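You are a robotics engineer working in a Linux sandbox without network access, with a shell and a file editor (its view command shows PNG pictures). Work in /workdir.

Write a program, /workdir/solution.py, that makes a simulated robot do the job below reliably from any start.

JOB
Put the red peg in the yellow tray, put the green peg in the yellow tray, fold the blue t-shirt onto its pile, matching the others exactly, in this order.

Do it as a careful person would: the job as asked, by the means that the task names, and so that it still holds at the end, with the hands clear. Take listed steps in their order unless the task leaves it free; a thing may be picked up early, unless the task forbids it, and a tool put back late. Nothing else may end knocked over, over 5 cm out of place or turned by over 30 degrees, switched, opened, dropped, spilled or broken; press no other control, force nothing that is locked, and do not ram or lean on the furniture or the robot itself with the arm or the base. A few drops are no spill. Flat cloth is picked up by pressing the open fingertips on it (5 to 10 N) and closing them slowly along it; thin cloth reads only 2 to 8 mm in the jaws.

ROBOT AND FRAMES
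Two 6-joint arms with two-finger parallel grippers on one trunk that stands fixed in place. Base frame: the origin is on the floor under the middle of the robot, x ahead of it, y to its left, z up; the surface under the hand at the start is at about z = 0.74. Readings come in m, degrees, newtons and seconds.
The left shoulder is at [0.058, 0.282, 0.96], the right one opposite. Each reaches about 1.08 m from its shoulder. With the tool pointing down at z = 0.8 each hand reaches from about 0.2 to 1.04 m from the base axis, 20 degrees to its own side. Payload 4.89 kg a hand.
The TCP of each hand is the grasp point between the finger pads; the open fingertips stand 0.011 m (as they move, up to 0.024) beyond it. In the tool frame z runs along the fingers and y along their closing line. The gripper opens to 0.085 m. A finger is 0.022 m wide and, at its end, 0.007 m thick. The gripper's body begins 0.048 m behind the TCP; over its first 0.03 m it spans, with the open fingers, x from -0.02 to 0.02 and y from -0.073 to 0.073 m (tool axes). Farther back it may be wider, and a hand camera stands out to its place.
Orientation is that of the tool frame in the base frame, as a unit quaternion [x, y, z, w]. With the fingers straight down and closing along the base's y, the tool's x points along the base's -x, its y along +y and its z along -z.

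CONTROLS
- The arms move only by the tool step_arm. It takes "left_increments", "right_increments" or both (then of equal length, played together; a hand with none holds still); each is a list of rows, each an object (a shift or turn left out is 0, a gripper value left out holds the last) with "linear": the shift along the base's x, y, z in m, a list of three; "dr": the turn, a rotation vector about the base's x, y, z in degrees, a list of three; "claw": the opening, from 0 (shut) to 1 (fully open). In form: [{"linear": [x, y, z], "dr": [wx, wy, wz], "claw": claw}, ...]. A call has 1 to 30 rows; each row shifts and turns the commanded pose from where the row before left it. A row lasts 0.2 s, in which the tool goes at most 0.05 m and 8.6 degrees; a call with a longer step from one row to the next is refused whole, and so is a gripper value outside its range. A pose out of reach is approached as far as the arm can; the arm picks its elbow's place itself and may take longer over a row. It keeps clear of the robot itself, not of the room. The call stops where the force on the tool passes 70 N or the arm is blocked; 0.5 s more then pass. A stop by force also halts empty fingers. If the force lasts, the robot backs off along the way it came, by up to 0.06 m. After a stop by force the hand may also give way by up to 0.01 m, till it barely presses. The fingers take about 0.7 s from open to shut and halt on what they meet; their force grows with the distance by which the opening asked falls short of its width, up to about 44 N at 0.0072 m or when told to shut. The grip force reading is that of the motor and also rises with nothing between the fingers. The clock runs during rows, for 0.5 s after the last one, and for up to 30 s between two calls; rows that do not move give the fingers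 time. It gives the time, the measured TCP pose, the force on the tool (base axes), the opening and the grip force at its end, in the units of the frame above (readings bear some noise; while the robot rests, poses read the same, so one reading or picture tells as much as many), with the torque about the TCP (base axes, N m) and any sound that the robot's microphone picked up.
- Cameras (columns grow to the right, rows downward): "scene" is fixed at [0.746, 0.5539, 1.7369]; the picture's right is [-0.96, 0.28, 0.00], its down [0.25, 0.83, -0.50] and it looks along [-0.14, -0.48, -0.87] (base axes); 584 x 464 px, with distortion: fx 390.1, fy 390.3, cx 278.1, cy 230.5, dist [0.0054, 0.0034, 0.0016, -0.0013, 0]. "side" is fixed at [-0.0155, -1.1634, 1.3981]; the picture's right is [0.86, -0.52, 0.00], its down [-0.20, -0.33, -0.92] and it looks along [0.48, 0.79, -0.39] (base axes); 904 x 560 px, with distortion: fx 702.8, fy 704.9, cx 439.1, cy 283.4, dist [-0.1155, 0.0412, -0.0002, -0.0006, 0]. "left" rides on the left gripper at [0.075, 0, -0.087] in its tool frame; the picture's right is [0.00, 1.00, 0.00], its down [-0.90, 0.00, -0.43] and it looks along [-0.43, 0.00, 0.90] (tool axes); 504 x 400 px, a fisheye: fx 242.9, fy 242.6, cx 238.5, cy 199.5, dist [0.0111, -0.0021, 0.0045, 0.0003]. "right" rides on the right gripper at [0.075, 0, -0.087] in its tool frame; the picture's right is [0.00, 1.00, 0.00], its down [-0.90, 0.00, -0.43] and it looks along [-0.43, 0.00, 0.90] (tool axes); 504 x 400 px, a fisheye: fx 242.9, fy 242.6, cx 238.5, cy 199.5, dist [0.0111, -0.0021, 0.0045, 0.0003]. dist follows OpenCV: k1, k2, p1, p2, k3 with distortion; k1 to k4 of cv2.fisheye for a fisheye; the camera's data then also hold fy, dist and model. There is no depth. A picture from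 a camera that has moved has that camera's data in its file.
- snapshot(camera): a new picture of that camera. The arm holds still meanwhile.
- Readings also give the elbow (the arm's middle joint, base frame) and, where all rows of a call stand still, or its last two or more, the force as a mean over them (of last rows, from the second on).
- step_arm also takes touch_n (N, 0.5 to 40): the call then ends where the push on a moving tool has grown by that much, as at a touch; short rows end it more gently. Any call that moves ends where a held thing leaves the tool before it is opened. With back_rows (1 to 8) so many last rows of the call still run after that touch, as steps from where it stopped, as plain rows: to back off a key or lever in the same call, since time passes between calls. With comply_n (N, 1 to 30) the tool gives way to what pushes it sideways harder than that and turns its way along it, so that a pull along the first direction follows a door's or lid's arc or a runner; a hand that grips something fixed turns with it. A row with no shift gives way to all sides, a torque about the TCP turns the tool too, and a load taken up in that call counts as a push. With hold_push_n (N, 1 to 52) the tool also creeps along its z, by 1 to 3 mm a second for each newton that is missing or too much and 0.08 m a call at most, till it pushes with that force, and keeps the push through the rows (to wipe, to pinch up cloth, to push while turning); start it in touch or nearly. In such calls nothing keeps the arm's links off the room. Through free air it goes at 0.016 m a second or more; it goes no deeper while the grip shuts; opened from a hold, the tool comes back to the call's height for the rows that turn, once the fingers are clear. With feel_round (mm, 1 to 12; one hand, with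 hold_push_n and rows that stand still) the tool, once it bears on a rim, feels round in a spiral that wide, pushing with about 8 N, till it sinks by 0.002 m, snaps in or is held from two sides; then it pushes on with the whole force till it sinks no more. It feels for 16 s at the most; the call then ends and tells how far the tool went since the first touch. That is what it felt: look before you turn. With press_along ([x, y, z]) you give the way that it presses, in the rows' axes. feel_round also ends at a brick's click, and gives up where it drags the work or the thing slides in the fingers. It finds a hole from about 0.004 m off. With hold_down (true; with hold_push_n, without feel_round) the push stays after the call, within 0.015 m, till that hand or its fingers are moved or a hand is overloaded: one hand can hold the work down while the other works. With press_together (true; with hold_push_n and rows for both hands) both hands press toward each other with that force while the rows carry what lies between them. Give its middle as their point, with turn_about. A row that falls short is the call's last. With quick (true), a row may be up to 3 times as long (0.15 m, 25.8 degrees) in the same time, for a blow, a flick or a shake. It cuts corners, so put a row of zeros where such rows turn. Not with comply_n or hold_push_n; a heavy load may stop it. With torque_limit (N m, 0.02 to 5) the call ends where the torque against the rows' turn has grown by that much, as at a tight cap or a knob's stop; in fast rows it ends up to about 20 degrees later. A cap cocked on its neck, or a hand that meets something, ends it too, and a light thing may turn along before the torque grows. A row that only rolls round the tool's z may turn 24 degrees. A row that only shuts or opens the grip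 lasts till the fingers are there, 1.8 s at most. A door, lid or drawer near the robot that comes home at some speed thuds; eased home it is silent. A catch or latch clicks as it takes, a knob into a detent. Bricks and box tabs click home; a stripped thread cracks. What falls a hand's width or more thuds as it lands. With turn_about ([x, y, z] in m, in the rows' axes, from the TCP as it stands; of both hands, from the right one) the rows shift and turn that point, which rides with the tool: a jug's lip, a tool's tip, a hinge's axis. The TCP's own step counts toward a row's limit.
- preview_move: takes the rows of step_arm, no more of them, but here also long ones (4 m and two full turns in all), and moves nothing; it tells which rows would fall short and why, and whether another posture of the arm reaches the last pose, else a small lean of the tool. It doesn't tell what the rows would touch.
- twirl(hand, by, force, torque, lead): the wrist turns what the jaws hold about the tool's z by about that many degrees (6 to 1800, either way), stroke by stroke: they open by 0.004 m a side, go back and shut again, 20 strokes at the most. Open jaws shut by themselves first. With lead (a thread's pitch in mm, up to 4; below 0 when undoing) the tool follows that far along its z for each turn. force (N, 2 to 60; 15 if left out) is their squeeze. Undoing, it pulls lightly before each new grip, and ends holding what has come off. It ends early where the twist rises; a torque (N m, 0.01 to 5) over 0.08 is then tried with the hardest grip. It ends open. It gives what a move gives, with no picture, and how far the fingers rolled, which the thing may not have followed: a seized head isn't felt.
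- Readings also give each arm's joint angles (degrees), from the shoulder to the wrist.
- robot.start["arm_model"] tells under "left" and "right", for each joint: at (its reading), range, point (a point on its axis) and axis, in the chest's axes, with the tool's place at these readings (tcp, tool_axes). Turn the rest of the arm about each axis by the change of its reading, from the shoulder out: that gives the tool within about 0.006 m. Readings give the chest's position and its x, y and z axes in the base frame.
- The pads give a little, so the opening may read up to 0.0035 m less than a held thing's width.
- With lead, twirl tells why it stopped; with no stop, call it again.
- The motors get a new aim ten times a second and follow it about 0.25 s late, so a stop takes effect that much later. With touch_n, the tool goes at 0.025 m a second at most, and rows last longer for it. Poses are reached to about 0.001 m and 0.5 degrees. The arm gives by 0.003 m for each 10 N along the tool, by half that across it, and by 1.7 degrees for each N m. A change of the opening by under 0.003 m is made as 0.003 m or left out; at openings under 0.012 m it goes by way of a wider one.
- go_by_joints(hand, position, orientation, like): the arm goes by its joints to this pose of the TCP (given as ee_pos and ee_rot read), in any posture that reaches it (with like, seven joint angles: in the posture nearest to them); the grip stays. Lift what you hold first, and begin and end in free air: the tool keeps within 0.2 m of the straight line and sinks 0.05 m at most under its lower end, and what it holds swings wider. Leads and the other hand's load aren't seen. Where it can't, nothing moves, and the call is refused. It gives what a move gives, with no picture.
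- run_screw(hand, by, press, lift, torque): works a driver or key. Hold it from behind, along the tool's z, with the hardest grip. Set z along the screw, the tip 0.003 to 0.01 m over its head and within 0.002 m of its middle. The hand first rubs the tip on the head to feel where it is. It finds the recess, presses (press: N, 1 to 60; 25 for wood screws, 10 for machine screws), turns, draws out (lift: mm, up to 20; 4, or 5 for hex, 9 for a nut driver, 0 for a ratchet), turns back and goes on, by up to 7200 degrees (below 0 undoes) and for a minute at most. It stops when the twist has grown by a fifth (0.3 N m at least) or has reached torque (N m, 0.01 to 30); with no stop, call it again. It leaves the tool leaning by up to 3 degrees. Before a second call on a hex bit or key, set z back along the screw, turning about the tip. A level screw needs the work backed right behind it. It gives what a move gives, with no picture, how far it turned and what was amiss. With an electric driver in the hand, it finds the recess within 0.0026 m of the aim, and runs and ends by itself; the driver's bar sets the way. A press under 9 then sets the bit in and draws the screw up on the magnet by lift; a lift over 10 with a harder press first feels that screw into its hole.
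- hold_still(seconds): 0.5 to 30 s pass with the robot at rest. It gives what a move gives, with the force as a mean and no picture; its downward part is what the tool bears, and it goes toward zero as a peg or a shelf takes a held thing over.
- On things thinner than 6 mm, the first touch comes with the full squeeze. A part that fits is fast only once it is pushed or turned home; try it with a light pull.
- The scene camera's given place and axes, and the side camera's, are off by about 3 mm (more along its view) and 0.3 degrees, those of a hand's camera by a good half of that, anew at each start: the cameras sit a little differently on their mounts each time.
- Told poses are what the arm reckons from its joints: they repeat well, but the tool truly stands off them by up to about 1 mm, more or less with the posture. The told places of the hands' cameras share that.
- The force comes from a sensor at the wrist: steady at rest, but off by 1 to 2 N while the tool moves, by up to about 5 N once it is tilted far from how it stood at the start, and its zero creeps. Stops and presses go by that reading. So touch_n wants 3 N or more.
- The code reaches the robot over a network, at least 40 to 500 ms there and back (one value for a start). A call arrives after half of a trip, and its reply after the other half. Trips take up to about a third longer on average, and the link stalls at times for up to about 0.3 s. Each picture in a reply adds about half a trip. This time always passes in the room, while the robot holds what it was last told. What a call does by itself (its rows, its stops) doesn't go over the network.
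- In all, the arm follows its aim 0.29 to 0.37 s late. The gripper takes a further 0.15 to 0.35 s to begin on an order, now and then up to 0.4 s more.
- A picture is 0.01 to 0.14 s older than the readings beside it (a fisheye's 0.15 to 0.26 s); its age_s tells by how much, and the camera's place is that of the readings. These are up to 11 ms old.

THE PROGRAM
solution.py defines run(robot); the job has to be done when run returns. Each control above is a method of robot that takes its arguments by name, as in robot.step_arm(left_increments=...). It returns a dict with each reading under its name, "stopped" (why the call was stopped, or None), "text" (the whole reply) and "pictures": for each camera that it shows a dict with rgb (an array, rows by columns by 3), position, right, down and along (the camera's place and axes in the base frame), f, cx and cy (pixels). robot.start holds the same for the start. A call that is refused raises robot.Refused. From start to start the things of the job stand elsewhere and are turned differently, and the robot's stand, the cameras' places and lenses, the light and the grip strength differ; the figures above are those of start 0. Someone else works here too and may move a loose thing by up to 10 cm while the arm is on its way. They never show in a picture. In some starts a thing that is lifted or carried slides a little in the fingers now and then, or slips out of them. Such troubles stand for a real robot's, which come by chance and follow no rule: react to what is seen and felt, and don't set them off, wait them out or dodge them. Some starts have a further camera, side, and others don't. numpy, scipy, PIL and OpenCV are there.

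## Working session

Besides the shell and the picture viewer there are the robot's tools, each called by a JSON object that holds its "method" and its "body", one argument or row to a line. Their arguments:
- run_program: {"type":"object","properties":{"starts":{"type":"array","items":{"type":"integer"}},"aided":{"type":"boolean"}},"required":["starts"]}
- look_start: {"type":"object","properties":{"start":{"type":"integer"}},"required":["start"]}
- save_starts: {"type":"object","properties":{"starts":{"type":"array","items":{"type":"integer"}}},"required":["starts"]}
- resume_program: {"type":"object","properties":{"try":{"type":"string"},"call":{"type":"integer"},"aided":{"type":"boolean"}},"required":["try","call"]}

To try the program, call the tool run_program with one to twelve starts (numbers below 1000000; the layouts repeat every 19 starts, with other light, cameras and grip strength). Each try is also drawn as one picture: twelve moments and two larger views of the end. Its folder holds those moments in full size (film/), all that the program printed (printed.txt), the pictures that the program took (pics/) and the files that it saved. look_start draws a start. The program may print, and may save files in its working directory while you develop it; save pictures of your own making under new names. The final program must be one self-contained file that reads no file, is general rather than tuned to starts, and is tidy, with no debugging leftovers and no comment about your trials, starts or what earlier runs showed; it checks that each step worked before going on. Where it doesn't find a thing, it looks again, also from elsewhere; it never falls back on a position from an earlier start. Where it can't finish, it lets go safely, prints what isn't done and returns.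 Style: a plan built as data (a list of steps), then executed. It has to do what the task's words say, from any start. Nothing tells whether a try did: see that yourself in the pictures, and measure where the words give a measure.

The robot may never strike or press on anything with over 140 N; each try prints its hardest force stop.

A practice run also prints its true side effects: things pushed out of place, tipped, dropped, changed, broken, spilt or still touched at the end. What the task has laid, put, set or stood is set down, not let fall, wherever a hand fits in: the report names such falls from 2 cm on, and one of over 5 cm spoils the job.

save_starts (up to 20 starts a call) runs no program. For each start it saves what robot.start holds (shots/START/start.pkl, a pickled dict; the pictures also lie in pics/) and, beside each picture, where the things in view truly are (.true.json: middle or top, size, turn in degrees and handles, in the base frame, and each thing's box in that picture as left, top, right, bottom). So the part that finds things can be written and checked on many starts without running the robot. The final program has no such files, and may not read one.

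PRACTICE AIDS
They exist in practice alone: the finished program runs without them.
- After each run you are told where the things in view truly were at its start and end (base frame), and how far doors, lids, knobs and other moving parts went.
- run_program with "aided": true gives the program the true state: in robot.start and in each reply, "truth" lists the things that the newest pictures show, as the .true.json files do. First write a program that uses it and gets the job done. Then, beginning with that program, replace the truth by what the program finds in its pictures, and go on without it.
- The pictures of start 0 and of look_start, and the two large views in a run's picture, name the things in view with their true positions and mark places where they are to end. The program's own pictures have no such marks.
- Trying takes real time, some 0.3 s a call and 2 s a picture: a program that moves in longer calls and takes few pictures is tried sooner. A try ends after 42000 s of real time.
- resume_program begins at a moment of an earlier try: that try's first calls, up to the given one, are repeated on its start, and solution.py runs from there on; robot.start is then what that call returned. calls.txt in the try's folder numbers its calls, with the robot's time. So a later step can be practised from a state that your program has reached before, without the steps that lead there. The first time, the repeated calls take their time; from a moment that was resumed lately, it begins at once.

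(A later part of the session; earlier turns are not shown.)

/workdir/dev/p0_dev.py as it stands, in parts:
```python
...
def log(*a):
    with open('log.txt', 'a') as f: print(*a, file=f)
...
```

View /tmp/a.png

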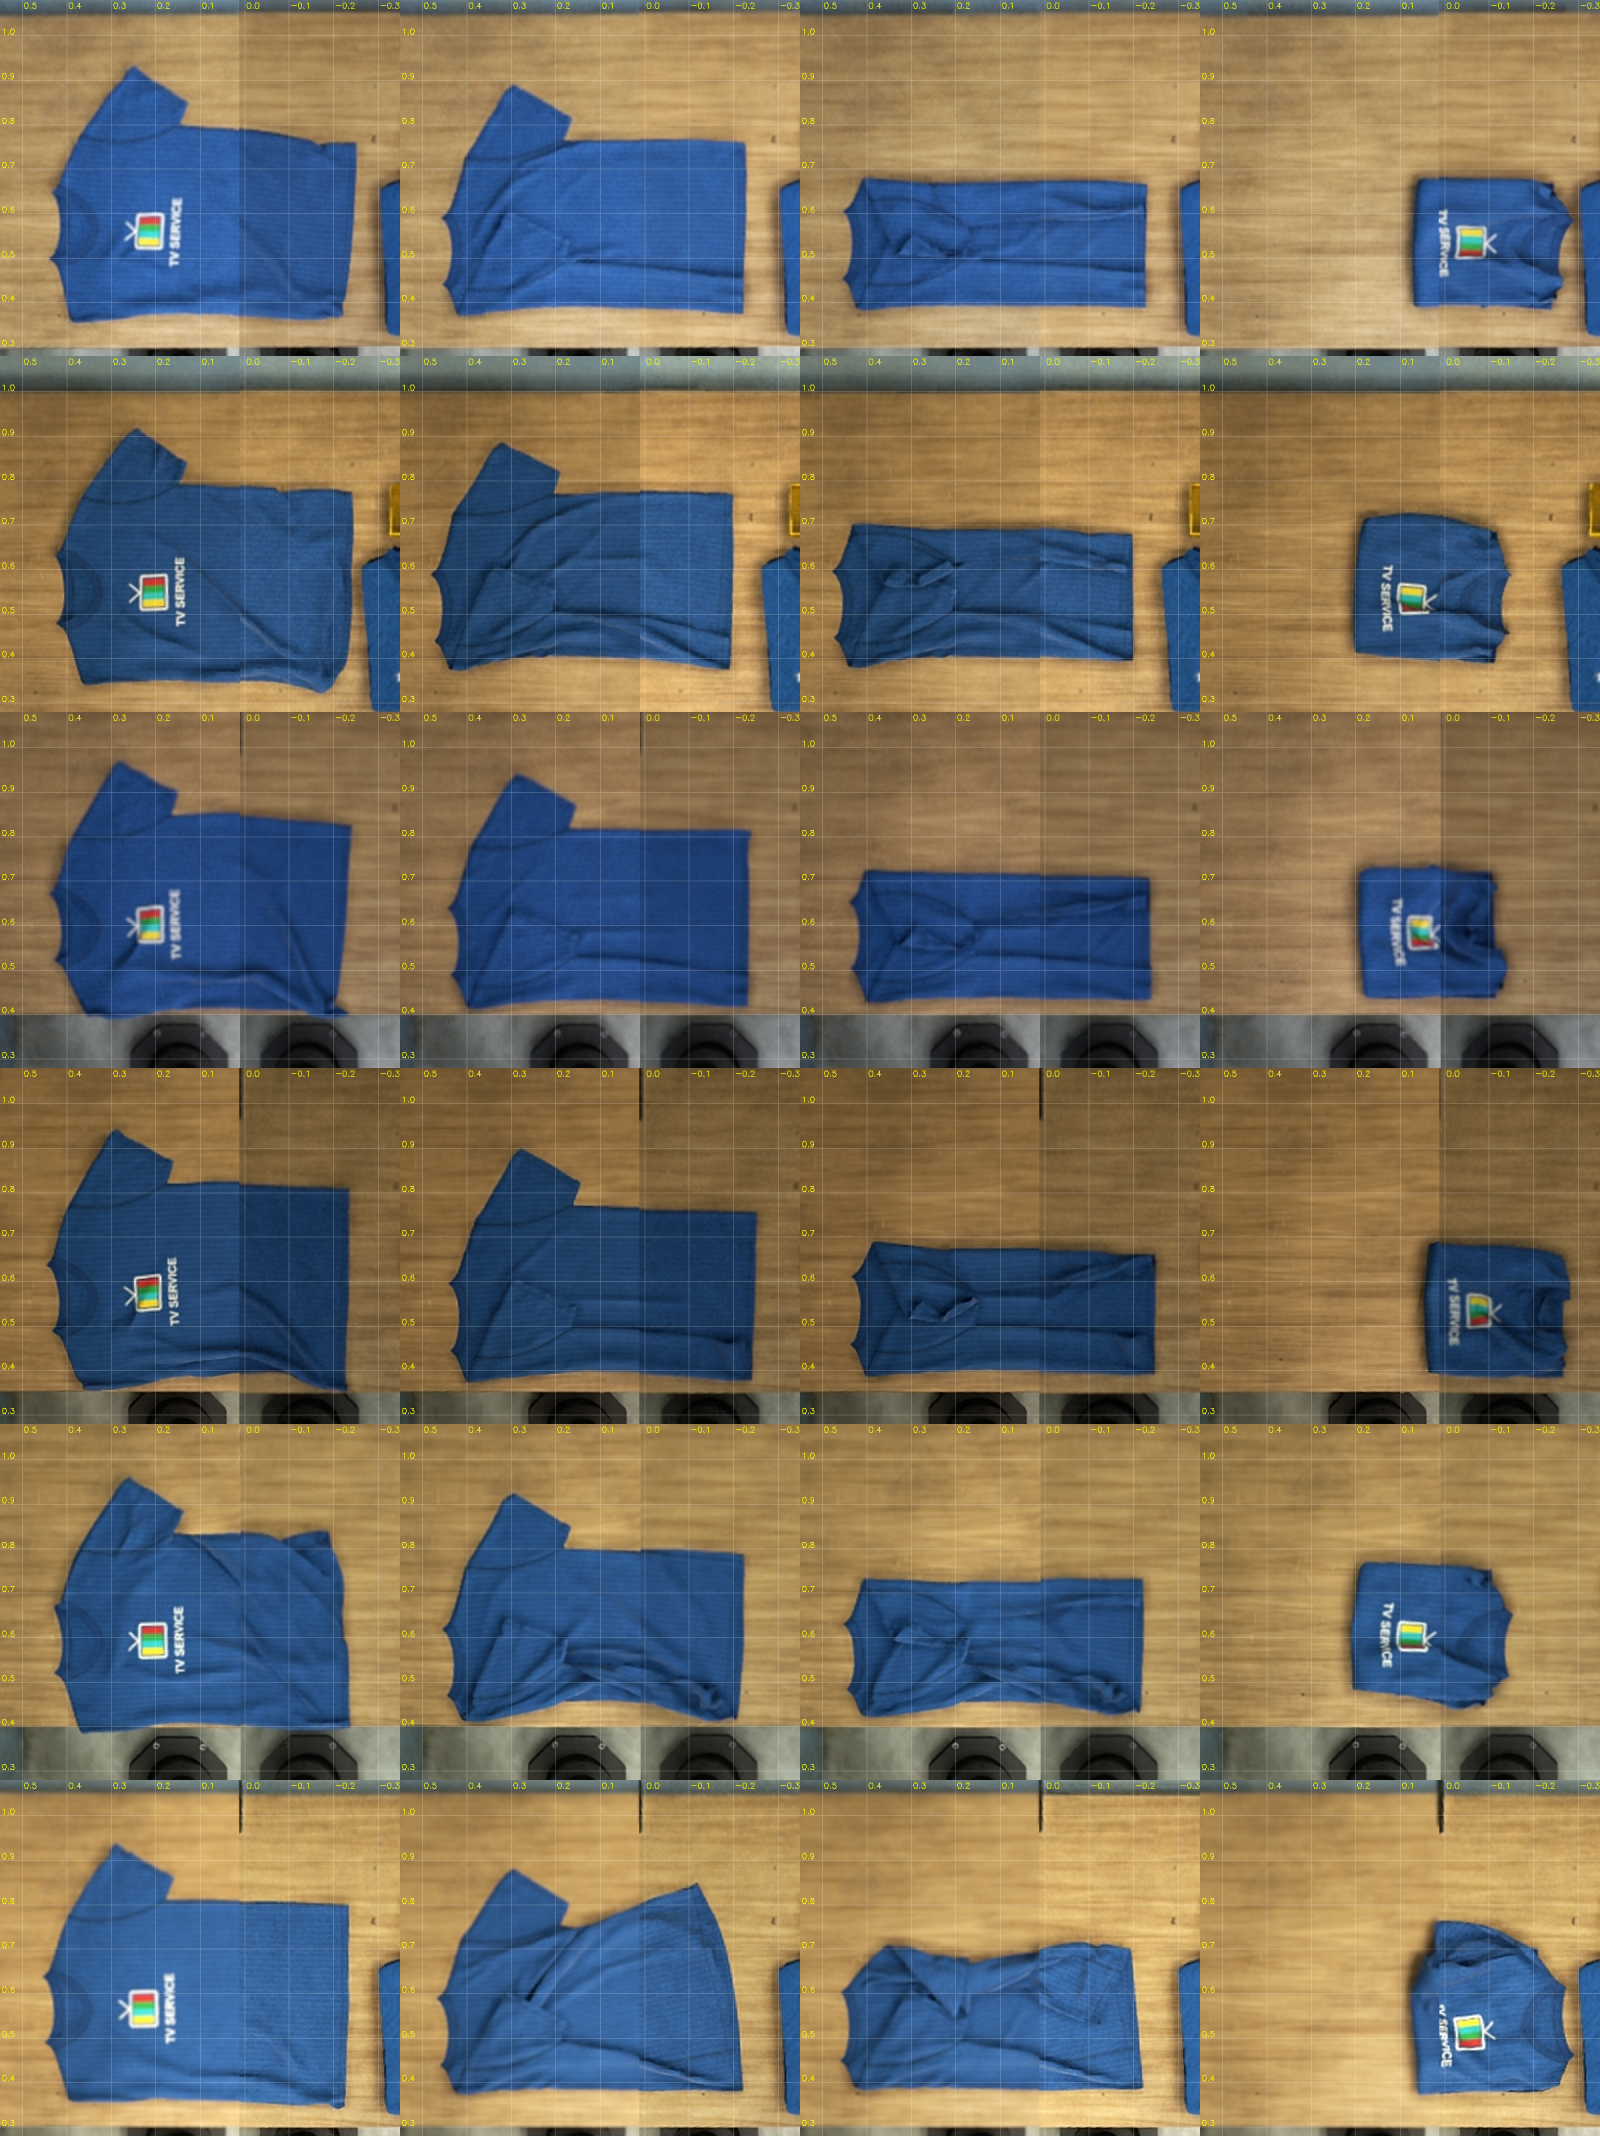

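```bash
cd /workdir; cat > tmp/cl.py <<'E'
import re,glob
for f in sorted(glob.glob('runs/01[2357]_start*/log.txt')):
    prev=None; out=[]
    for l in open(f):
        m=re.match(r'(\d+) \[(.*?)\] t=([\d.]+) rows=(\d+).*\| l \[(.*?)\] Fz (\S+) w (\S+) ff (\S+) \| r \[(.*?)\] Fz (\S+) w (\S+) ff (\S+)',l)
        if not m: continue
        t=float(m[3])
        if re.match('(pinch|scoop)',m[2]) and prev:
            out.append(f"{m[2].split('<')[1][5:11]} {t-prev-.2*int(m[4]):.1f}s L{float(m[6]):.0f},{float(m[7])*1e3:.1f},{float(m[8]):.0f} R{float(m[10]):.0f},{float(m[11])*1e3:.1f},{float(m[12]):.0f}")
        prev=t
    print(f[5:16],' | '.join(out))
E
python3 tmp/cl.py
```

```text
012_start0/ d_shir 1.8s L-0,40.0,0 R1,40.8,0 | d_shir 1.9s L8,3.2,44 R8,3.2,44 | d_shir 1.1s L-0,3.2,44 R0,40.0,0 | d_shir 6.1s L-0,3.2,44 R9,6.0,23 | first_ 1.4s L0,40.0,0 R1,40.4,0 | first_ 6.0s L9,3.6,12 R6,4.0,44 | second 1.5s L0,40.0,0 R1,39.6,0 | second 6.0s L7,4.0,15 R5,4.0,12 | in_hal 1.5s L0,40.0,0 R0,40.0,0 | in_hal 1.8s L8,5.6,44 R4,3.6,44 | n_pile 1.4s L1,45.2,0 R1,45.2,0 | n_pile 1.9s L14,8.0,44 R14,7.6,44
012_start1/ d_shir 2.2s L-0,39.6,0 R-0,40.0,0 | d_shir 2.0s L9,3.2,45 R9,3.2,45 | d_shir 1.6s L-2,3.2,45 R-1,40.0,0 | d_shir 6.1s L-2,3.2,45 R8,4.0,13 | first_ 2.1s L-0,40.0,0 R-1,40.4,0 | first_ 6.1s L8,4.0,16 R8,3.6,45 | second 1.9s L0,40.4,0 R-0,40.0,0 | second 6.1s L6,3.2,12 R5,4.0,45 | in_hal 2.0s L-0,40.0,0 R-0,40.4,0 | in_hal 2.0s L6,3.6,45 R5,3.6,45 | n_pile 1.3s L-0,45.2,0 R-1,45.2,0 | n_pile 0.3s L-0,45.2,0 R0,45.2,0
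012_start13 d_shir 3.3s L0,40.0,0 R0,40.5,0 | d_shir 6.2s L6,5.3,6 R10,3.5,27 | d_shir 2.2s L0,4.5,3 R1,40.5,0 | d_shir 3.3s L0,4.5,3 R12,4.5,27 | first_ 3.0s L0,40.5,0 R1,40.0,0 | first_ 6.2s L7,4.7,6 R7,4.7,5 | second 3.1s L0,40.0,0 R0,39.5,0 | second 6.2s L5,4.0,6 R6,4.0,10 | in_hal 3.2s L0,39.5,0 R0,40.0,0 | in_hal 2.6s L4,4.7,27 R6,4.0,26 | n_pile 3.5s L1,45.2,0 R0,45.2,0 | n_pile 0.5s L1,45.2,0 R1,45.2,0 | out 2.9s L-0,85.3,0 R0,35.2,0 | out 2.1s L-0,85.3,0 R0,0.0,20 | out 2.8s L0,85.3,0 R0,35.5,0 | out 2.1s L-0,85.3,0 R0,0.0,19
012_start14 d_shir 1.6s L0,40.5,0 R0,39.5,0 | d_shir 5.7s L9,3.2,21 R9,6.0,6 | d_shir 1.8s L-1,3.2,20 R1,40.0,0 | d_shir 1.5s L-1,3.2,21 R10,3.5,21 | first_ 1.1s L1,39.5,0 R0,40.0,0 | first_ 5.7s L8,6.0,5 R9,4.5,6 | second 1.1s L-0,40.0,0 R1,40.0,0 | second 5.8s L7,0.0,16 R9,4.7,4 | in_hal 1.5s L0,40.0,0 R1,40.0,0 | in_hal 5.9s L6,3.5,21 R6,4.7,3 | n_pile 1.9s L-0,45.2,0 R0,45.2,0 | n_pile 2.5s L3,2.5,21 R10,5.3,13
012_start4/ d_shir 1.6s L-0,39.6,0 R0,40.4,0 | d_shir 5.8s L5,2.8,38 R6,4.8,9 | d_shir 1.1s L0,2.8,38 R0,40.0,0 | d_shir 2.7s L1,2.8,38 R7,3.6,37 | first_ 1.3s L-0,40.0,0 R0,40.4,0 | first_ 5.9s L7,4.0,10 R7,4.0,38 | second 1.3s L0,40.4,0 R0,40.0,0 | second 3.7s L6,3.6,38 R6,3.2,37 | in_hal 1.4s L-0,40.0,0 R0,40.0,0 | in_hal 2.7s L5,6.4,22 R6,6.4,21 | n_pile 1.7s L-0,44.8,0 R1,44.8,0 | n_pile 0.9s L-0,44.8,0 R1,44.8,0
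012_start5/ d_shir 1.8s L0,40.0,0 R0,40.3,0 | d_shir 1.9s L8,4.0,22 R9,3.2,21 | d_shir 1.3s L1,4.0,22 R0,39.7,0 | d_shir 2.9s L1,4.0,22 R10,4.8,22 | first_ 1.8s L0,40.0,0 R-1,40.3,0 | first_ 5.9s L7,3.5,22 R7,3.5,7 | second 1.5s L0,40.0,0 R1,40.0,0 | second 6.0s L6,4.5,4 R3,5.6,16 | in_hal 1.7s L0,40.0,0 R1,40.0,0 | in_hal 6.0s L6,7.7,12 R3,4.0,22 | n_pile 1.5s L-0,85.1,0 R1,45.1,0 | n_pile 2.4s L0,85.1,0 R5,6.1,17
013_start10 d_shir 3.0s L0,40.5,0 R-1,40.0,0 | d_shir 5.9s L7,4.8,5 R8,4.1,29 | d_shir 1.3s L-0,4.1,3 R-1,40.5,0 | d_shir 5.9s L-0,4.1,3 R8,5.2,7 | first_ 1.5s L0,40.5,0 R0,40.5,0 | first_ 6.1s L7,4.8,7 R6,4.1,7 | second 2.5s L0,40.5,0 R0,40.5,0 | second 5.9s L4,4.1,11 R6,4.3,6 | in_hal 1.5s L0,40.5,0 R1,40.5,0 | in_hal 2.6s L6,5.6,29 R5,6.9,16 | n_pile 1.9s L1,50.4,0 R1,50.0,0 | n_pile 3.8s L10,8.0,26 R13,9.9,27
013_start11 d_shir 4.2s L0,40.3,0 R1,40.0,0 | d_shir 6.2s L9,4.0,8 R10,4.3,25 | d_shir 2.4s L0,3.6,8 R0,40.3,0 | d_shir 2.5s L-0,3.6,8 R14,7.6,22 | first_ 3.0s L1,39.6,0 R1,40.3,0 | first_ 6.2s L7,4.3,8 R7,4.0,25 | second 4.0s L0,40.3,0 R0,39.6,0 | second 6.2s L4,4.3,8 R7,4.3,6 | in_hal 4.0s L1,40.0,0 R1,39.6,0 | in_hal 3.5s L6,6.8,18 R5,4.0,25 | n_pile 3.3s L1,50.0,0 R1,50.4,0 | n_pile 2.2s L14,8.8,24 R18,10.1,24
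013_start14 d_shir 2.5s L0,40.0,0 R1,40.0,0 | d_shir 1.6s L6,3.5,21 R10,4.0,21 | d_shir 1.8s L-1,3.5,21 R1,40.0,0 | d_shir 5.8s L-1,3.5,20 R8,6.0,9 | first_ 1.3s L-0,40.0,0 R0,40.0,0 | first_ 5.7s L6,5.3,5 R8,4.5,13 | second 1.2s L-0,39.5,0 R0,40.8,0 | second 5.9s L6,4.0,5 R8,3.2,21 | in_hal 1.1s L0,40.5,0 R1,40.0,0 | in_hal 2.2s L6,6.7,14 R7,4.5,20 | n_pile 2.2s L0,50.0,0 R0,50.0,0 | n_pile 3.2s L9,9.2,21 R19,10.7,20
013_start2/ d_shir 2.1s L1,40.4,0 R0,40.0,0 | d_shir 2.7s L8,2.0,20 R13,6.0,14 | d_shir 1.3s L1,2.0,20 R-0,39.6,0 | d_shir 5.7s L0,2.0,20 R11,4.4,5
013_start8/ d_shir 3.0s L0,40.5,0 R-0,40.8,0 | d_shir 6.0s L8,4.1,13 R6,3.1,41 | d_shir 1.5s L-0,3.7,11 R-0,40.1,0 | d_shir 2.9s L0,3.7,12 R7,3.7,41 | first_ 1.8s L0,40.1,0 R-1,39.4,0 | first_ 6.0s L7,3.7,41 R6,4.1,12 | second 2.6s L0,40.1,0 R0,40.8,0 | second 1.7s L5,3.1,41 R4,3.7,41 | in_hal 2.7s L0,40.8,0 R-1,40.5,0 | in_hal 6.0s L5,6.1,18 R3,4.1,42 | n_pile 2.1s L-0,50.0,0 R-1,50.3,0 | n_pile 2.6s L13,8.5,34 R14,7.1,36 | en_col 1.4s L-0,85.3,0 R-0,50.3,0 | en_col 1.8s L-0,85.3,0 R0,0.0,34
013_start9/ d_shir 2.6s L0,40.3,0 R0,39.5,0 | d_shir 6.1s L9,6.4,4 R7,4.5,21 | d_shir 1.9s L-0,3.1,20 R0,40.0,0 | d_shir 3.4s L-0,3.1,21 R8,3.6,21 | first_ 2.3s L0,40.3,0 R0,40.0,0 | first_ 6.2s L7,3.6,21 R5,4.8,6 | second 2.4s L0,40.3,0 R0,40.0,0 | second 3.5s L6,3.9,21 R3,3.6,21 | in_hal 2.3s L0,40.3,0 R0,39.5,0 | in_hal 2.1s L4,4.5,21 R4,3.9,21 | n_pile 2.4s L-0,50.4,0 R1,50.1,0 | n_pile 4.0s L13,10.1,20 R9,8.7,21
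015_start0/ d_shir 1.7s L1,40.0,0 R1,39.6,0 | d_shir 5.9s L10,4.0,11 R9,3.2,44 | d_shir 1.1s L0,3.6,9 R0,40.0,0 | d_shir 6.0s L0,3.6,9 R10,4.0,14 | first_ 1.5s L1,40.0,0 R0,40.4,0 | first_ 6.0s L9,3.6,12 R8,3.2,44 | second 1.5s L0,40.4,0 R1,40.4,0 | second 1.8s L9,2.8,44 R6,3.6,44 | in_hal 1.5s L0,40.0,0 R0,40.8,0 | in_hal 2.0s L8,3.6,44 R6,3.6,44 | n_pile 0.7s L0,45.2,0 R1,44.8,0 | n_pile -0.4s L1,45.2,0 R1,44.8,0
015_start1/ d_shir 3.3s L-0,39.6,0 R-1,40.4,0 | d_shir 6.1s L9,3.6,12 R9,4.0,13 | d_shir 1.6s L-2,3.6,11 R0,40.4,0 | d_shir 6.1s L-2,3.6,11 R9,4.8,13 | first_ 1.9s L0,40.0,0 R-1,40.0,0 | first_ 1.9s L7,3.2,45 R8,2.8,44 | second 2.0s L-0,40.4,0 R0,40.4,0 | second 6.0s L5,3.6,10 R8,3.6,45 | in_hal 2.9s L-1,40.0,0 R-0,40.4,0 | in_hal 1.9s L6,3.6,44 R6,3.6,45 | n_pile 1.3s L-1,45.2,0 R0,44.8,0 | n_pile -0.3s L-0,45.2,0 R-1,44.8,0
015_start10 d_shir 2.0s L0,39.6,0 R1,40.7,0 | d_shir 5.9s L9,3.2,29 R7,4.8,6 | d_shir 2.2s L-0,3.2,29 R-0,40.5,0 | d_shir 5.8s L-1,3.2,29 R10,7.6,10 | first_ 1.7s L0,40.0,0 R0,40.7,0 | first_ 5.9s L9,4.3,6 R6,3.2,4 | second 1.6s L0,40.0,0 R1,40.0,0 | second 5.9s L5,0.0,21 R6,2.8,4 | in_hal 1.6s L0,39.6,0 R1,40.0,0 | in_hal 6.0s L4,3.6,28 R5,4.1,9 | n_pile 1.7s L1,45.2,0 R0,45.2,0 | n_pile 5.9s L8,6.0,29 R7,5.6,5
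015_start16 d_shir 1.8s L0,40.3,0 R0,40.8,0 | d_shir 3.0s L8,3.1,43 R8,3.1,43 | d_shir 2.1s L-0,3.1,43 R0,40.0,0 | d_shir 5.9s L-0,3.1,42 R11,2.3,14 | first_ 1.7s L0,40.3,0 R-0,40.8,0 | first_ 5.8s L8,4.4,12 R8,4.4,15 | second 1.3s L1,40.3,0 R0,40.3,0 | second 5.9s L8,3.6,15 R8,3.9,43 | in_hal 2.2s L1,40.3,0 R-0,40.3,0 | in_hal 1.8s L8,4.7,43 R8,3.9,42 | n_pile 0.6s L-0,45.2,0 R-0,44.7,0 | n_pile -0.5s L0,45.2,0 R-0,44.7,0
015_start17 d_shir 3.8s L1,40.6,0 R0,40.6,0 | d_shir 6.4s L11,3.9,7 R7,4.3,15 | d_shir 2.7s L1,3.5,6 R0,40.2,0 | d_shir 6.4s L2,3.5,6 R7,3.5,13 | first_ 3.6s L1,40.6,0 R0,40.2,0 | first_ 6.4s L8,3.5,16 R4,4.3,15 | second 3.5s L0,40.2,0 R1,41.0,0 | second 6.4s L6,3.5,8 R3,3.5,16 | in_hal 3.5s L1,40.2,0 R1,40.6,0 | in_hal 6.5s L7,4.3,45 R3,3.9,17 | n_pile 3.5s L0,45.2,0 R0,45.2,0 | n_pile 0.6s L-0,45.6,0 R0,45.2,0
015_start4/ d_shir 2.5s L-0,40.4,0 R0,40.0,0 | d_shir 5.9s L7,3.6,8 R7,4.0,38 | d_shir 1.1s L0,3.6,8 R0,40.4,0 | d_shir 5.8s L1,3.6,8 R7,4.0,11 | first_ 1.4s L0,40.4,0 R0,39.6,0 | first_ 5.8s L5,3.2,38 R7,4.8,11 | second 2.3s L0,40.8,0 R1,40.0,0 | second 5.9s L4,4.0,12 R5,3.6,15 | in_hal 1.4s L1,39.6,0 R-0,40.4,0 | in_hal 3.2s L6,4.8,38 R7,3.6,38 | n_pile 1.4s L-0,45.2,0 R1,45.2,0 | n_pile 3.3s L8,6.0,23 R7,4.8,37
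017_start0/ d_shir 6.0s L9,4.4,13 R8,4.0,14 | d_shir 3.3s L-0,4.0,12 R10,4.8,44 | first_ 5.9s L9,4.4,14 R7,3.6,16 | second 6.0s L8,4.0,8 R7,4.4,26 | in_hal 6.3s L7,4.8,9 R4,3.6,43 | n_pile 2.1s L7,9.6,44 R10,9.2,43
017_start1/ d_shir 6.1s L10,4.0,8 R9,3.6,45 | d_shir 1.8s L-2,3.6,6 R12,4.4,45 | first_ 6.1s L6,3.6,14 R8,4.0,16 | second 6.1s L5,3.6,12 R8,3.6,45 | in_hal 6.7s L5,4.8,45 R2,3.2,20 | n_pile 2.6s L6,7.6,26 R8,10.4,43
017_start16 d_shir 5.9s L10,3.9,8 R8,3.6,12 | d_shir 5.8s L-0,3.6,6 R11,2.9,14 | first_ 5.8s L8,3.9,9 R8,3.9,16 | second 5.7s L10,3.6,10 R9,3.1,43 | in_hal 6.3s L8,7.5,10 R4,4.4,9 | n_pile 3.2s L14,8.1,40 R9,8.3,30
017_start17 d_shir 6.4s L10,3.9,8 R7,3.5,44 | d_shir 4.0s L1,3.9,7 R5,4.3,45 | first_ 6.4s L7,3.5,16 R4,2.3,8 | second 6.3s L5,1.2,45 R4,2.3,11 | in_hal 4.1s L3,3.9,45 R2,3.5,45 | n_pile 7.9s L4,4.3,45 R1,7.0,12
017_start4/ d_shir 5.9s L8,2.8,12 R6,4.0,38 | d_shir 5.9s L1,2.8,12 R10,4.4,11 | first_ 5.8s L7,4.4,10 R4,3.6,8 | second 5.9s L6,3.6,11 R4,4.0,38 | in_hal 6.2s L5,3.2,8 R3,4.8,37 | n_pile 2.7s L7,10.4,36 R9,7.2,27
017_start9/ d_shir 6.2s L7,5.9,4 R9,3.9,21 | d_shir 6.2s L-0,2.5,21 R8,5.3,4 | first_ 6.1s L7,5.3,3 R4,3.1,21 | second 6.2s L5,4.5,4 R6,3.9,6 | in_hal 7.1s L4,5.6,2 R2,2.8,20 | n_pile 3.3s L5,8.1,15 R11,9.5,21
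```

```bash
cd /workdir; sed -n '69,70p;78p;88p;112p' runs/017_start0/calls.txt | cut -c1-700; ls runs/017_start0; grep -n "grip" runs/017_start0/printed.txt | head
```

```text
69 117.0 s step_arm
70 118.0 s step_arm
78 137.0 s step_arm
88 164.1 s step_arm
112 214.0 s step_arm
calls.txt
film
film.png
log.txt
pics
printed.txt
solution.py
```

```bash
cd /workdir; for r in 004 005 006 007; do for d in runs/${r}_start*; do echo $d; (cat $d/log.txt 2>/dev/null || cat $d/printed.txt) | grep -v '^     T ' | grep -E "w 0\.00[1-9]" | head -2 | cut -c1-260; done; done; grep -n "hold_push" runs/004_start0/solution.py runs/005_start0/solution.py | cut -c1-260
```

```text
runs/004_start0
runs/004_start12
runs/004_start14
runs/004_start4
     l [0.7386, 0.1368, 0.7664] F [-0.5, -0.8, 6.8] w 0.0032 ff 38.1
     l [0.738, 0.1573, 0.781] F [-0.5, -0.7, -0.5] w 0.0032 ff 37.6
runs/004_start7
runs/004_start9
runs/005_start0
     l [0.6318, 0.2024, 0.7671] F [1.2, -4.1, 6.5] w 0.0036 ff 43.4
     r [0.731, -0.1409, 0.7667] F [0.1, 2.5, 4.4] w 0.0036 ff 35.4
runs/005_start12
     l [0.6014, 0.1671, 0.7665] F [0.1, -2.2, 8.9] w 0.0036 ff 28.2
     r [0.6419, -0.1873, 0.7659] F [0.1, 2.4, 9.2] w 0.0036 ff 27.9
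runs/005_start14
     l [0.7508, 0.0179, 0.7665] F [-0.4, -1.6, 6.4] w 0.0035 ff 20.6
     r [0.7725, -0.3792, 0.7672] F [-0.2, 2.7, 9.3] w 0.0053 ff 21.0
runs/005_start4
     l [0.7386, 0.1365, 0.7665] F [0.2, -0.2, 7.1] w 0.0032 ff 38.5
     l [0.7383, 0.1566, 0.7811] F [-0.5, -0.5, -0.5] w 0.0032 ff 38.4
runs/005_start7
     l [0.6504, 0.0677, 0.7671] F [0.3, -0.6, 5.9] w 0.0032 ff 33.0
     r [0.6921, -0.2883, 0.7664] F [0.0, 0.1, 4.6] w 0.0032 ff 32.1
runs/005_start9
     l [0.5289, 0.2522, 0.7666] F [1.2, -0.3, 7.2] w 0.0048 ff 3.3
     r [0.6819, -0.2231, 0.7665] F [-0.4, 0.9, 6.4] w 0.0056 ff 4.5
runs/006_start1
runs/007_start2
runs/004_start0/solution.py:101:            a.call('press', **k([{}] * 3 + [{'claw': 0.3}, {'claw': 0.15}, {'claw': 0.0}]), hold_push_n=7); a.sync()
runs/004_start0/solution.py:114:        a.call('press', right_increments=[{}] * 3 + [{'claw': 0.15}, {'claw': 0.0}], hold_push_n=6); a.sync()
runs/005_start0/solution.py:101:            a.call('press', **k([{}] * 3 + [{'claw': 0.3}, {'claw': 0.15}, {'claw': 0.0}]), hold_push_n=7); a.sync()
runs/005_start0/solution.py:114:        a.call('press', right_increments=[{}] * 3 + [{'claw': 0.15}, {'claw': 0.0}], hold_push_n=6); a.sync()
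```

```bash
cd /workdir; grep -v '^     T ' runs/017_start17/log.txt | sed -n '/STAGE fold_first_side/,/STAGE fold_in_half/p' | cut -c1-200;  grep -v '^     T ' runs/015_start10/log.txt | sed -n '/STAGE fold_first_side/,/STAGE fold_second/p' | cut -c1-200; grep -v '^     T ' runs/012_start14/log.txt | sed -n '/STAGE fold_first_side/,/STAGE fold_second/p' | cut -c1-200
```

```text
STAGE fold_first_side
71 [overview<look_at_shirt<fold_first_side] t=166.2 rows=12 wall=9 stop=None | l [0.599, 0.3, 1.331] Fz 0.8 w 0.085 ff 0.0 | r [0.6, -0.281, 1.331] Fz -0.2 w 0.085 ff 0.1
72 snap left
73 snap right
74 snap side
   flat [0.565 0.425] 92.0 0.96 side 89.0 [-0.665 -0.211] 0.305
   pinch {'left': ([0.718, 0.392], 90, 0), 'right': ([0.717, -0.209], 90, 0)}
75 [carry<pinch<fold_first_side] t=172.2 rows=12 wall=9 stop=None | l [0.718, 0.392, 0.804] Fz 0.9 w 0.0402 ff 0.0 | r [0.717, -0.211, 0.805] Fz 0.4 w 0.0402 ff 0.2
76 [pinch<fold_first_side] t=179.4 rows=4 wall=189 stop=None | l [0.718, 0.392, 0.766] Fz 7.4 w 0.0035 ff 15.6 | r [0.717, -0.212, 0.766] Fz 4.0 w 0.0023 ff 7.7
77 [tighten<pinch<fold_first_side] t=181.0 rows=2 wall=51 stop=None | l [0.718, 0.392, 0.766] Fz 8.0 w 0.0035 ff 15.3 | r [0.716, -0.211, 0.771] Fz -0.2 w 0.0023 ff 7.2
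78 [carry<hang_and_lay<fold_first_side] t=185.3 rows=15 wall=119 stop=None | l [0.93, 0.398, 1.284] Fz 0.8 w 0.0035 ff 15.3 | r [0.929, -0.202, 1.283] Fz -0.2 w 0.0023 ff 7.5
79 snap side
80 [carry<hang_and_lay<fold_first_side] t=191.4 rows=21 wall=188 stop=None | l [0.385, 0.397, 0.776] Fz 1.3 w 0.0035 ff 14.9 | r [0.386, -0.199, 0.777] Fz 0.7 w 0.0027 ff 7.1
81 [release<hang_and_lay<fold_first_side] t=193.9 rows=3 wall=72 stop=None | l [0.379, 0.397, 0.845] Fz 0.3 w 0.0355 ff 0.2 | r [0.379, -0.2, 0.845] Fz 0.1 w 0.0347 ff 0.1
STAGE fold_second_side
82 [overview<look_at_shirt<fold_second_side] t=197.5 rows=12 wall=10 stop=None | l [0.598, 0.301, 1.331] Fz 1.2 w 0.085 ff 0.0 | r [0.6, -0.282, 1.332] Fz -0.4 w 0.085 ff 0.1
83 snap left
84 snap right
85 snap side
   one side [0.514 0.438] 91.7 0.95 fold 90.0 [ 0.004 -0.126] sleeve [-0.249 -0.163] corner [-0.544 -0.148] 0.262
   pinch {'left': ([0.831, 0.185], 90, 0), 'right': ([0.815, -0.11], 90, 0)}
86 [carry<pinch<fold_second_side] t=203.8 rows=13 wall=10 stop=None | l [0.828, 0.186, 0.804] Fz 1.1 w 0.0402 ff 0.1 | r [0.814, -0.111, 0.804] Fz 0.5 w 0.0406 ff 0.1
87 [pinch<fold_second_side] t=210.9 rows=4 wall=233 stop=None | l [0.828, 0.186, 0.766] Fz 5.2 w 0.0012 ff 44.8 | r [0.814, -0.111, 0.766] Fz 3.6 w 0.0023 ff 11.1
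88 [tighten<pinch<fold_second_side] t=212.5 rows=2 wall=69 stop=None | l [0.829, 0.186, 0.766] Fz 5.3 w 0.0012 ff 44.7 | r [0.814, -0.112, 0.77] Fz -0.1 w 0.0023 ff 11.2
89 [carry<fold_over<fold_second_side] t=216.3 rows=13 wall=155 stop=None | l [0.524, 0.186, 0.783] Fz 1.1 w 0.0008 ff 44.4 | r [0.541, -0.112, 0.784] Fz 0.3 w 0.0023 ff 11.2
90 snap side
91 [release<fold_over<fold_second_side] t=219.6 rows=3 wall=106 stop=None | l [0.515, 0.186, 0.852] Fz 0.7 w 0.0347 ff 0.1 | r [0.532, -0.112, 0.852] Fz -0.5 w 0.0355 ff 0.0
STAGE fold_in_half
STAGE fold_first_side
69 [overview<look_at_shirt<fold_first_side] t=138.5 rows=12 wall=74 stop=None | l [0.599, 0.301, 1.329] Fz -0.4 w 0.0853 ff 0.0 | r [0.602, -0.28, 1.332] Fz -0.1 w 0.0848 ff 0.2
70 snap left
71 snap right
72 snap side
   flat [0.558 0.379] 92.8 0.92 side 88.2 [-0.656 -0.208] 0.293
   pinch {'left': ([0.712, 0.348], 90, 0), 'right': ([0.716, -0.242], 90, 0)}
73 [pinch<fold_first_side] t=142.6 rows=12 wall=11 stop=None | l [0.712, 0.349, 0.803] Fz 0.4 w 0.04 ff 0.1 | r [0.718, -0.24, 0.805] Fz 0.2 w 0.0407 ff 0.1
74 [pinch<fold_first_side] t=149.3 rows=4 wall=300 stop=None | l [0.712, 0.349, 0.766] Fz 9.1 w 0.0043 ff 6.0 | r [0.717, -0.241, 0.767] Fz 6.4 w 0.0032 ff 4.0
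75 [carry<hang_and_lay<fold_first_side] t=153.1 rows=15 wall=146 stop=None | l [0.968, 0.374, 1.28] Fz -0.9 w 0.0041 ff 5.6 | r [0.97, -0.213, 1.28] Fz 1.0 w 0.0028 ff 2.7
76 snap side
77 [carry<hang_and_lay<fold_first_side] t=158.1 rows=20 wall=159 stop=None | l [0.426, 0.373, 0.775] Fz 0.5 w 0.0041 ff 4.9 | r [0.428, -0.209, 0.776] Fz 0.5 w 0.0028 ff 3.3
78 [release<hang_and_lay<fold_first_side] t=160.1 rows=3 wall=44 stop=None | l [0.42, 0.373, 0.844] Fz -0.7 w 0.0351 ff 0.0 | r [0.422, -0.21, 0.846] Fz -0.7 w 0.0349 ff 0.1
STAGE fold_second_side
STAGE fold_first_side
118 [overview<look_at_shirt<fold_first_side] t=187.6 rows=11 wall=9 stop=None | l [0.6, 0.297, 1.33] Fz 0.0 w 0.0853 ff 0.1 | r [0.598, -0.28, 1.33] Fz 0.6 w 0.0853 ff 0.1
119 snap left
120 snap right
121 snap side
   flat [0.652 0.396] 91.2 0.88 side 82.9 [-0.676 -0.177] 0.289
   pinch {'left': ([0.804, 0.361], 86, 0), 'right': ([0.763, -0.244], 86, 0)}
122 [pinch<fold_first_side] t=191.1 rows=12 wall=8 stop=None | l [0.805, 0.359, 0.803] Fz 0.6 w 0.0395 ff 0.0 | r [0.763, -0.244, 0.803] Fz 0.4 w 0.04 ff 0.1
123 [pinch<fold_first_side] t=197.6 rows=4 wall=202 stop=None | l [0.805, 0.359, 0.766] Fz 8.1 w 0.006 ff 5.0 | r [0.763, -0.244, 0.767] Fz 8.7 w 0.0045 ff 5.8
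124 [carry<hang_and_lay<fold_first_side] t=201.3 rows=15 wall=102 stop=None | l [1.004, 0.37, 1.278] Fz -2.9 w 0.0032 ff 20.4 | r [1.001, -0.23, 1.278] Fz 0.5 w 0.0027 ff 3.2
125 snap side
126 [carry<hang_and_lay<fold_first_side] t=206.2 rows=20 wall=133 stop=None | l [0.476, 0.37, 0.775] Fz 0.7 w 0.0032 ff 20.5 | r [0.475, -0.226, 0.775] Fz 1.2 w 0.0032 ff 2.9
127 [release<hang_and_lay<fold_first_side] t=208.1 rows=3 wall=36 stop=None | l [0.47, 0.37, 0.844] Fz -0.7 w 0.0352 ff 0.0 | r [0.469, -0.226, 0.844] Fz 0.2 w 0.0352 ff 0.1
STAGE fold_second_side
```

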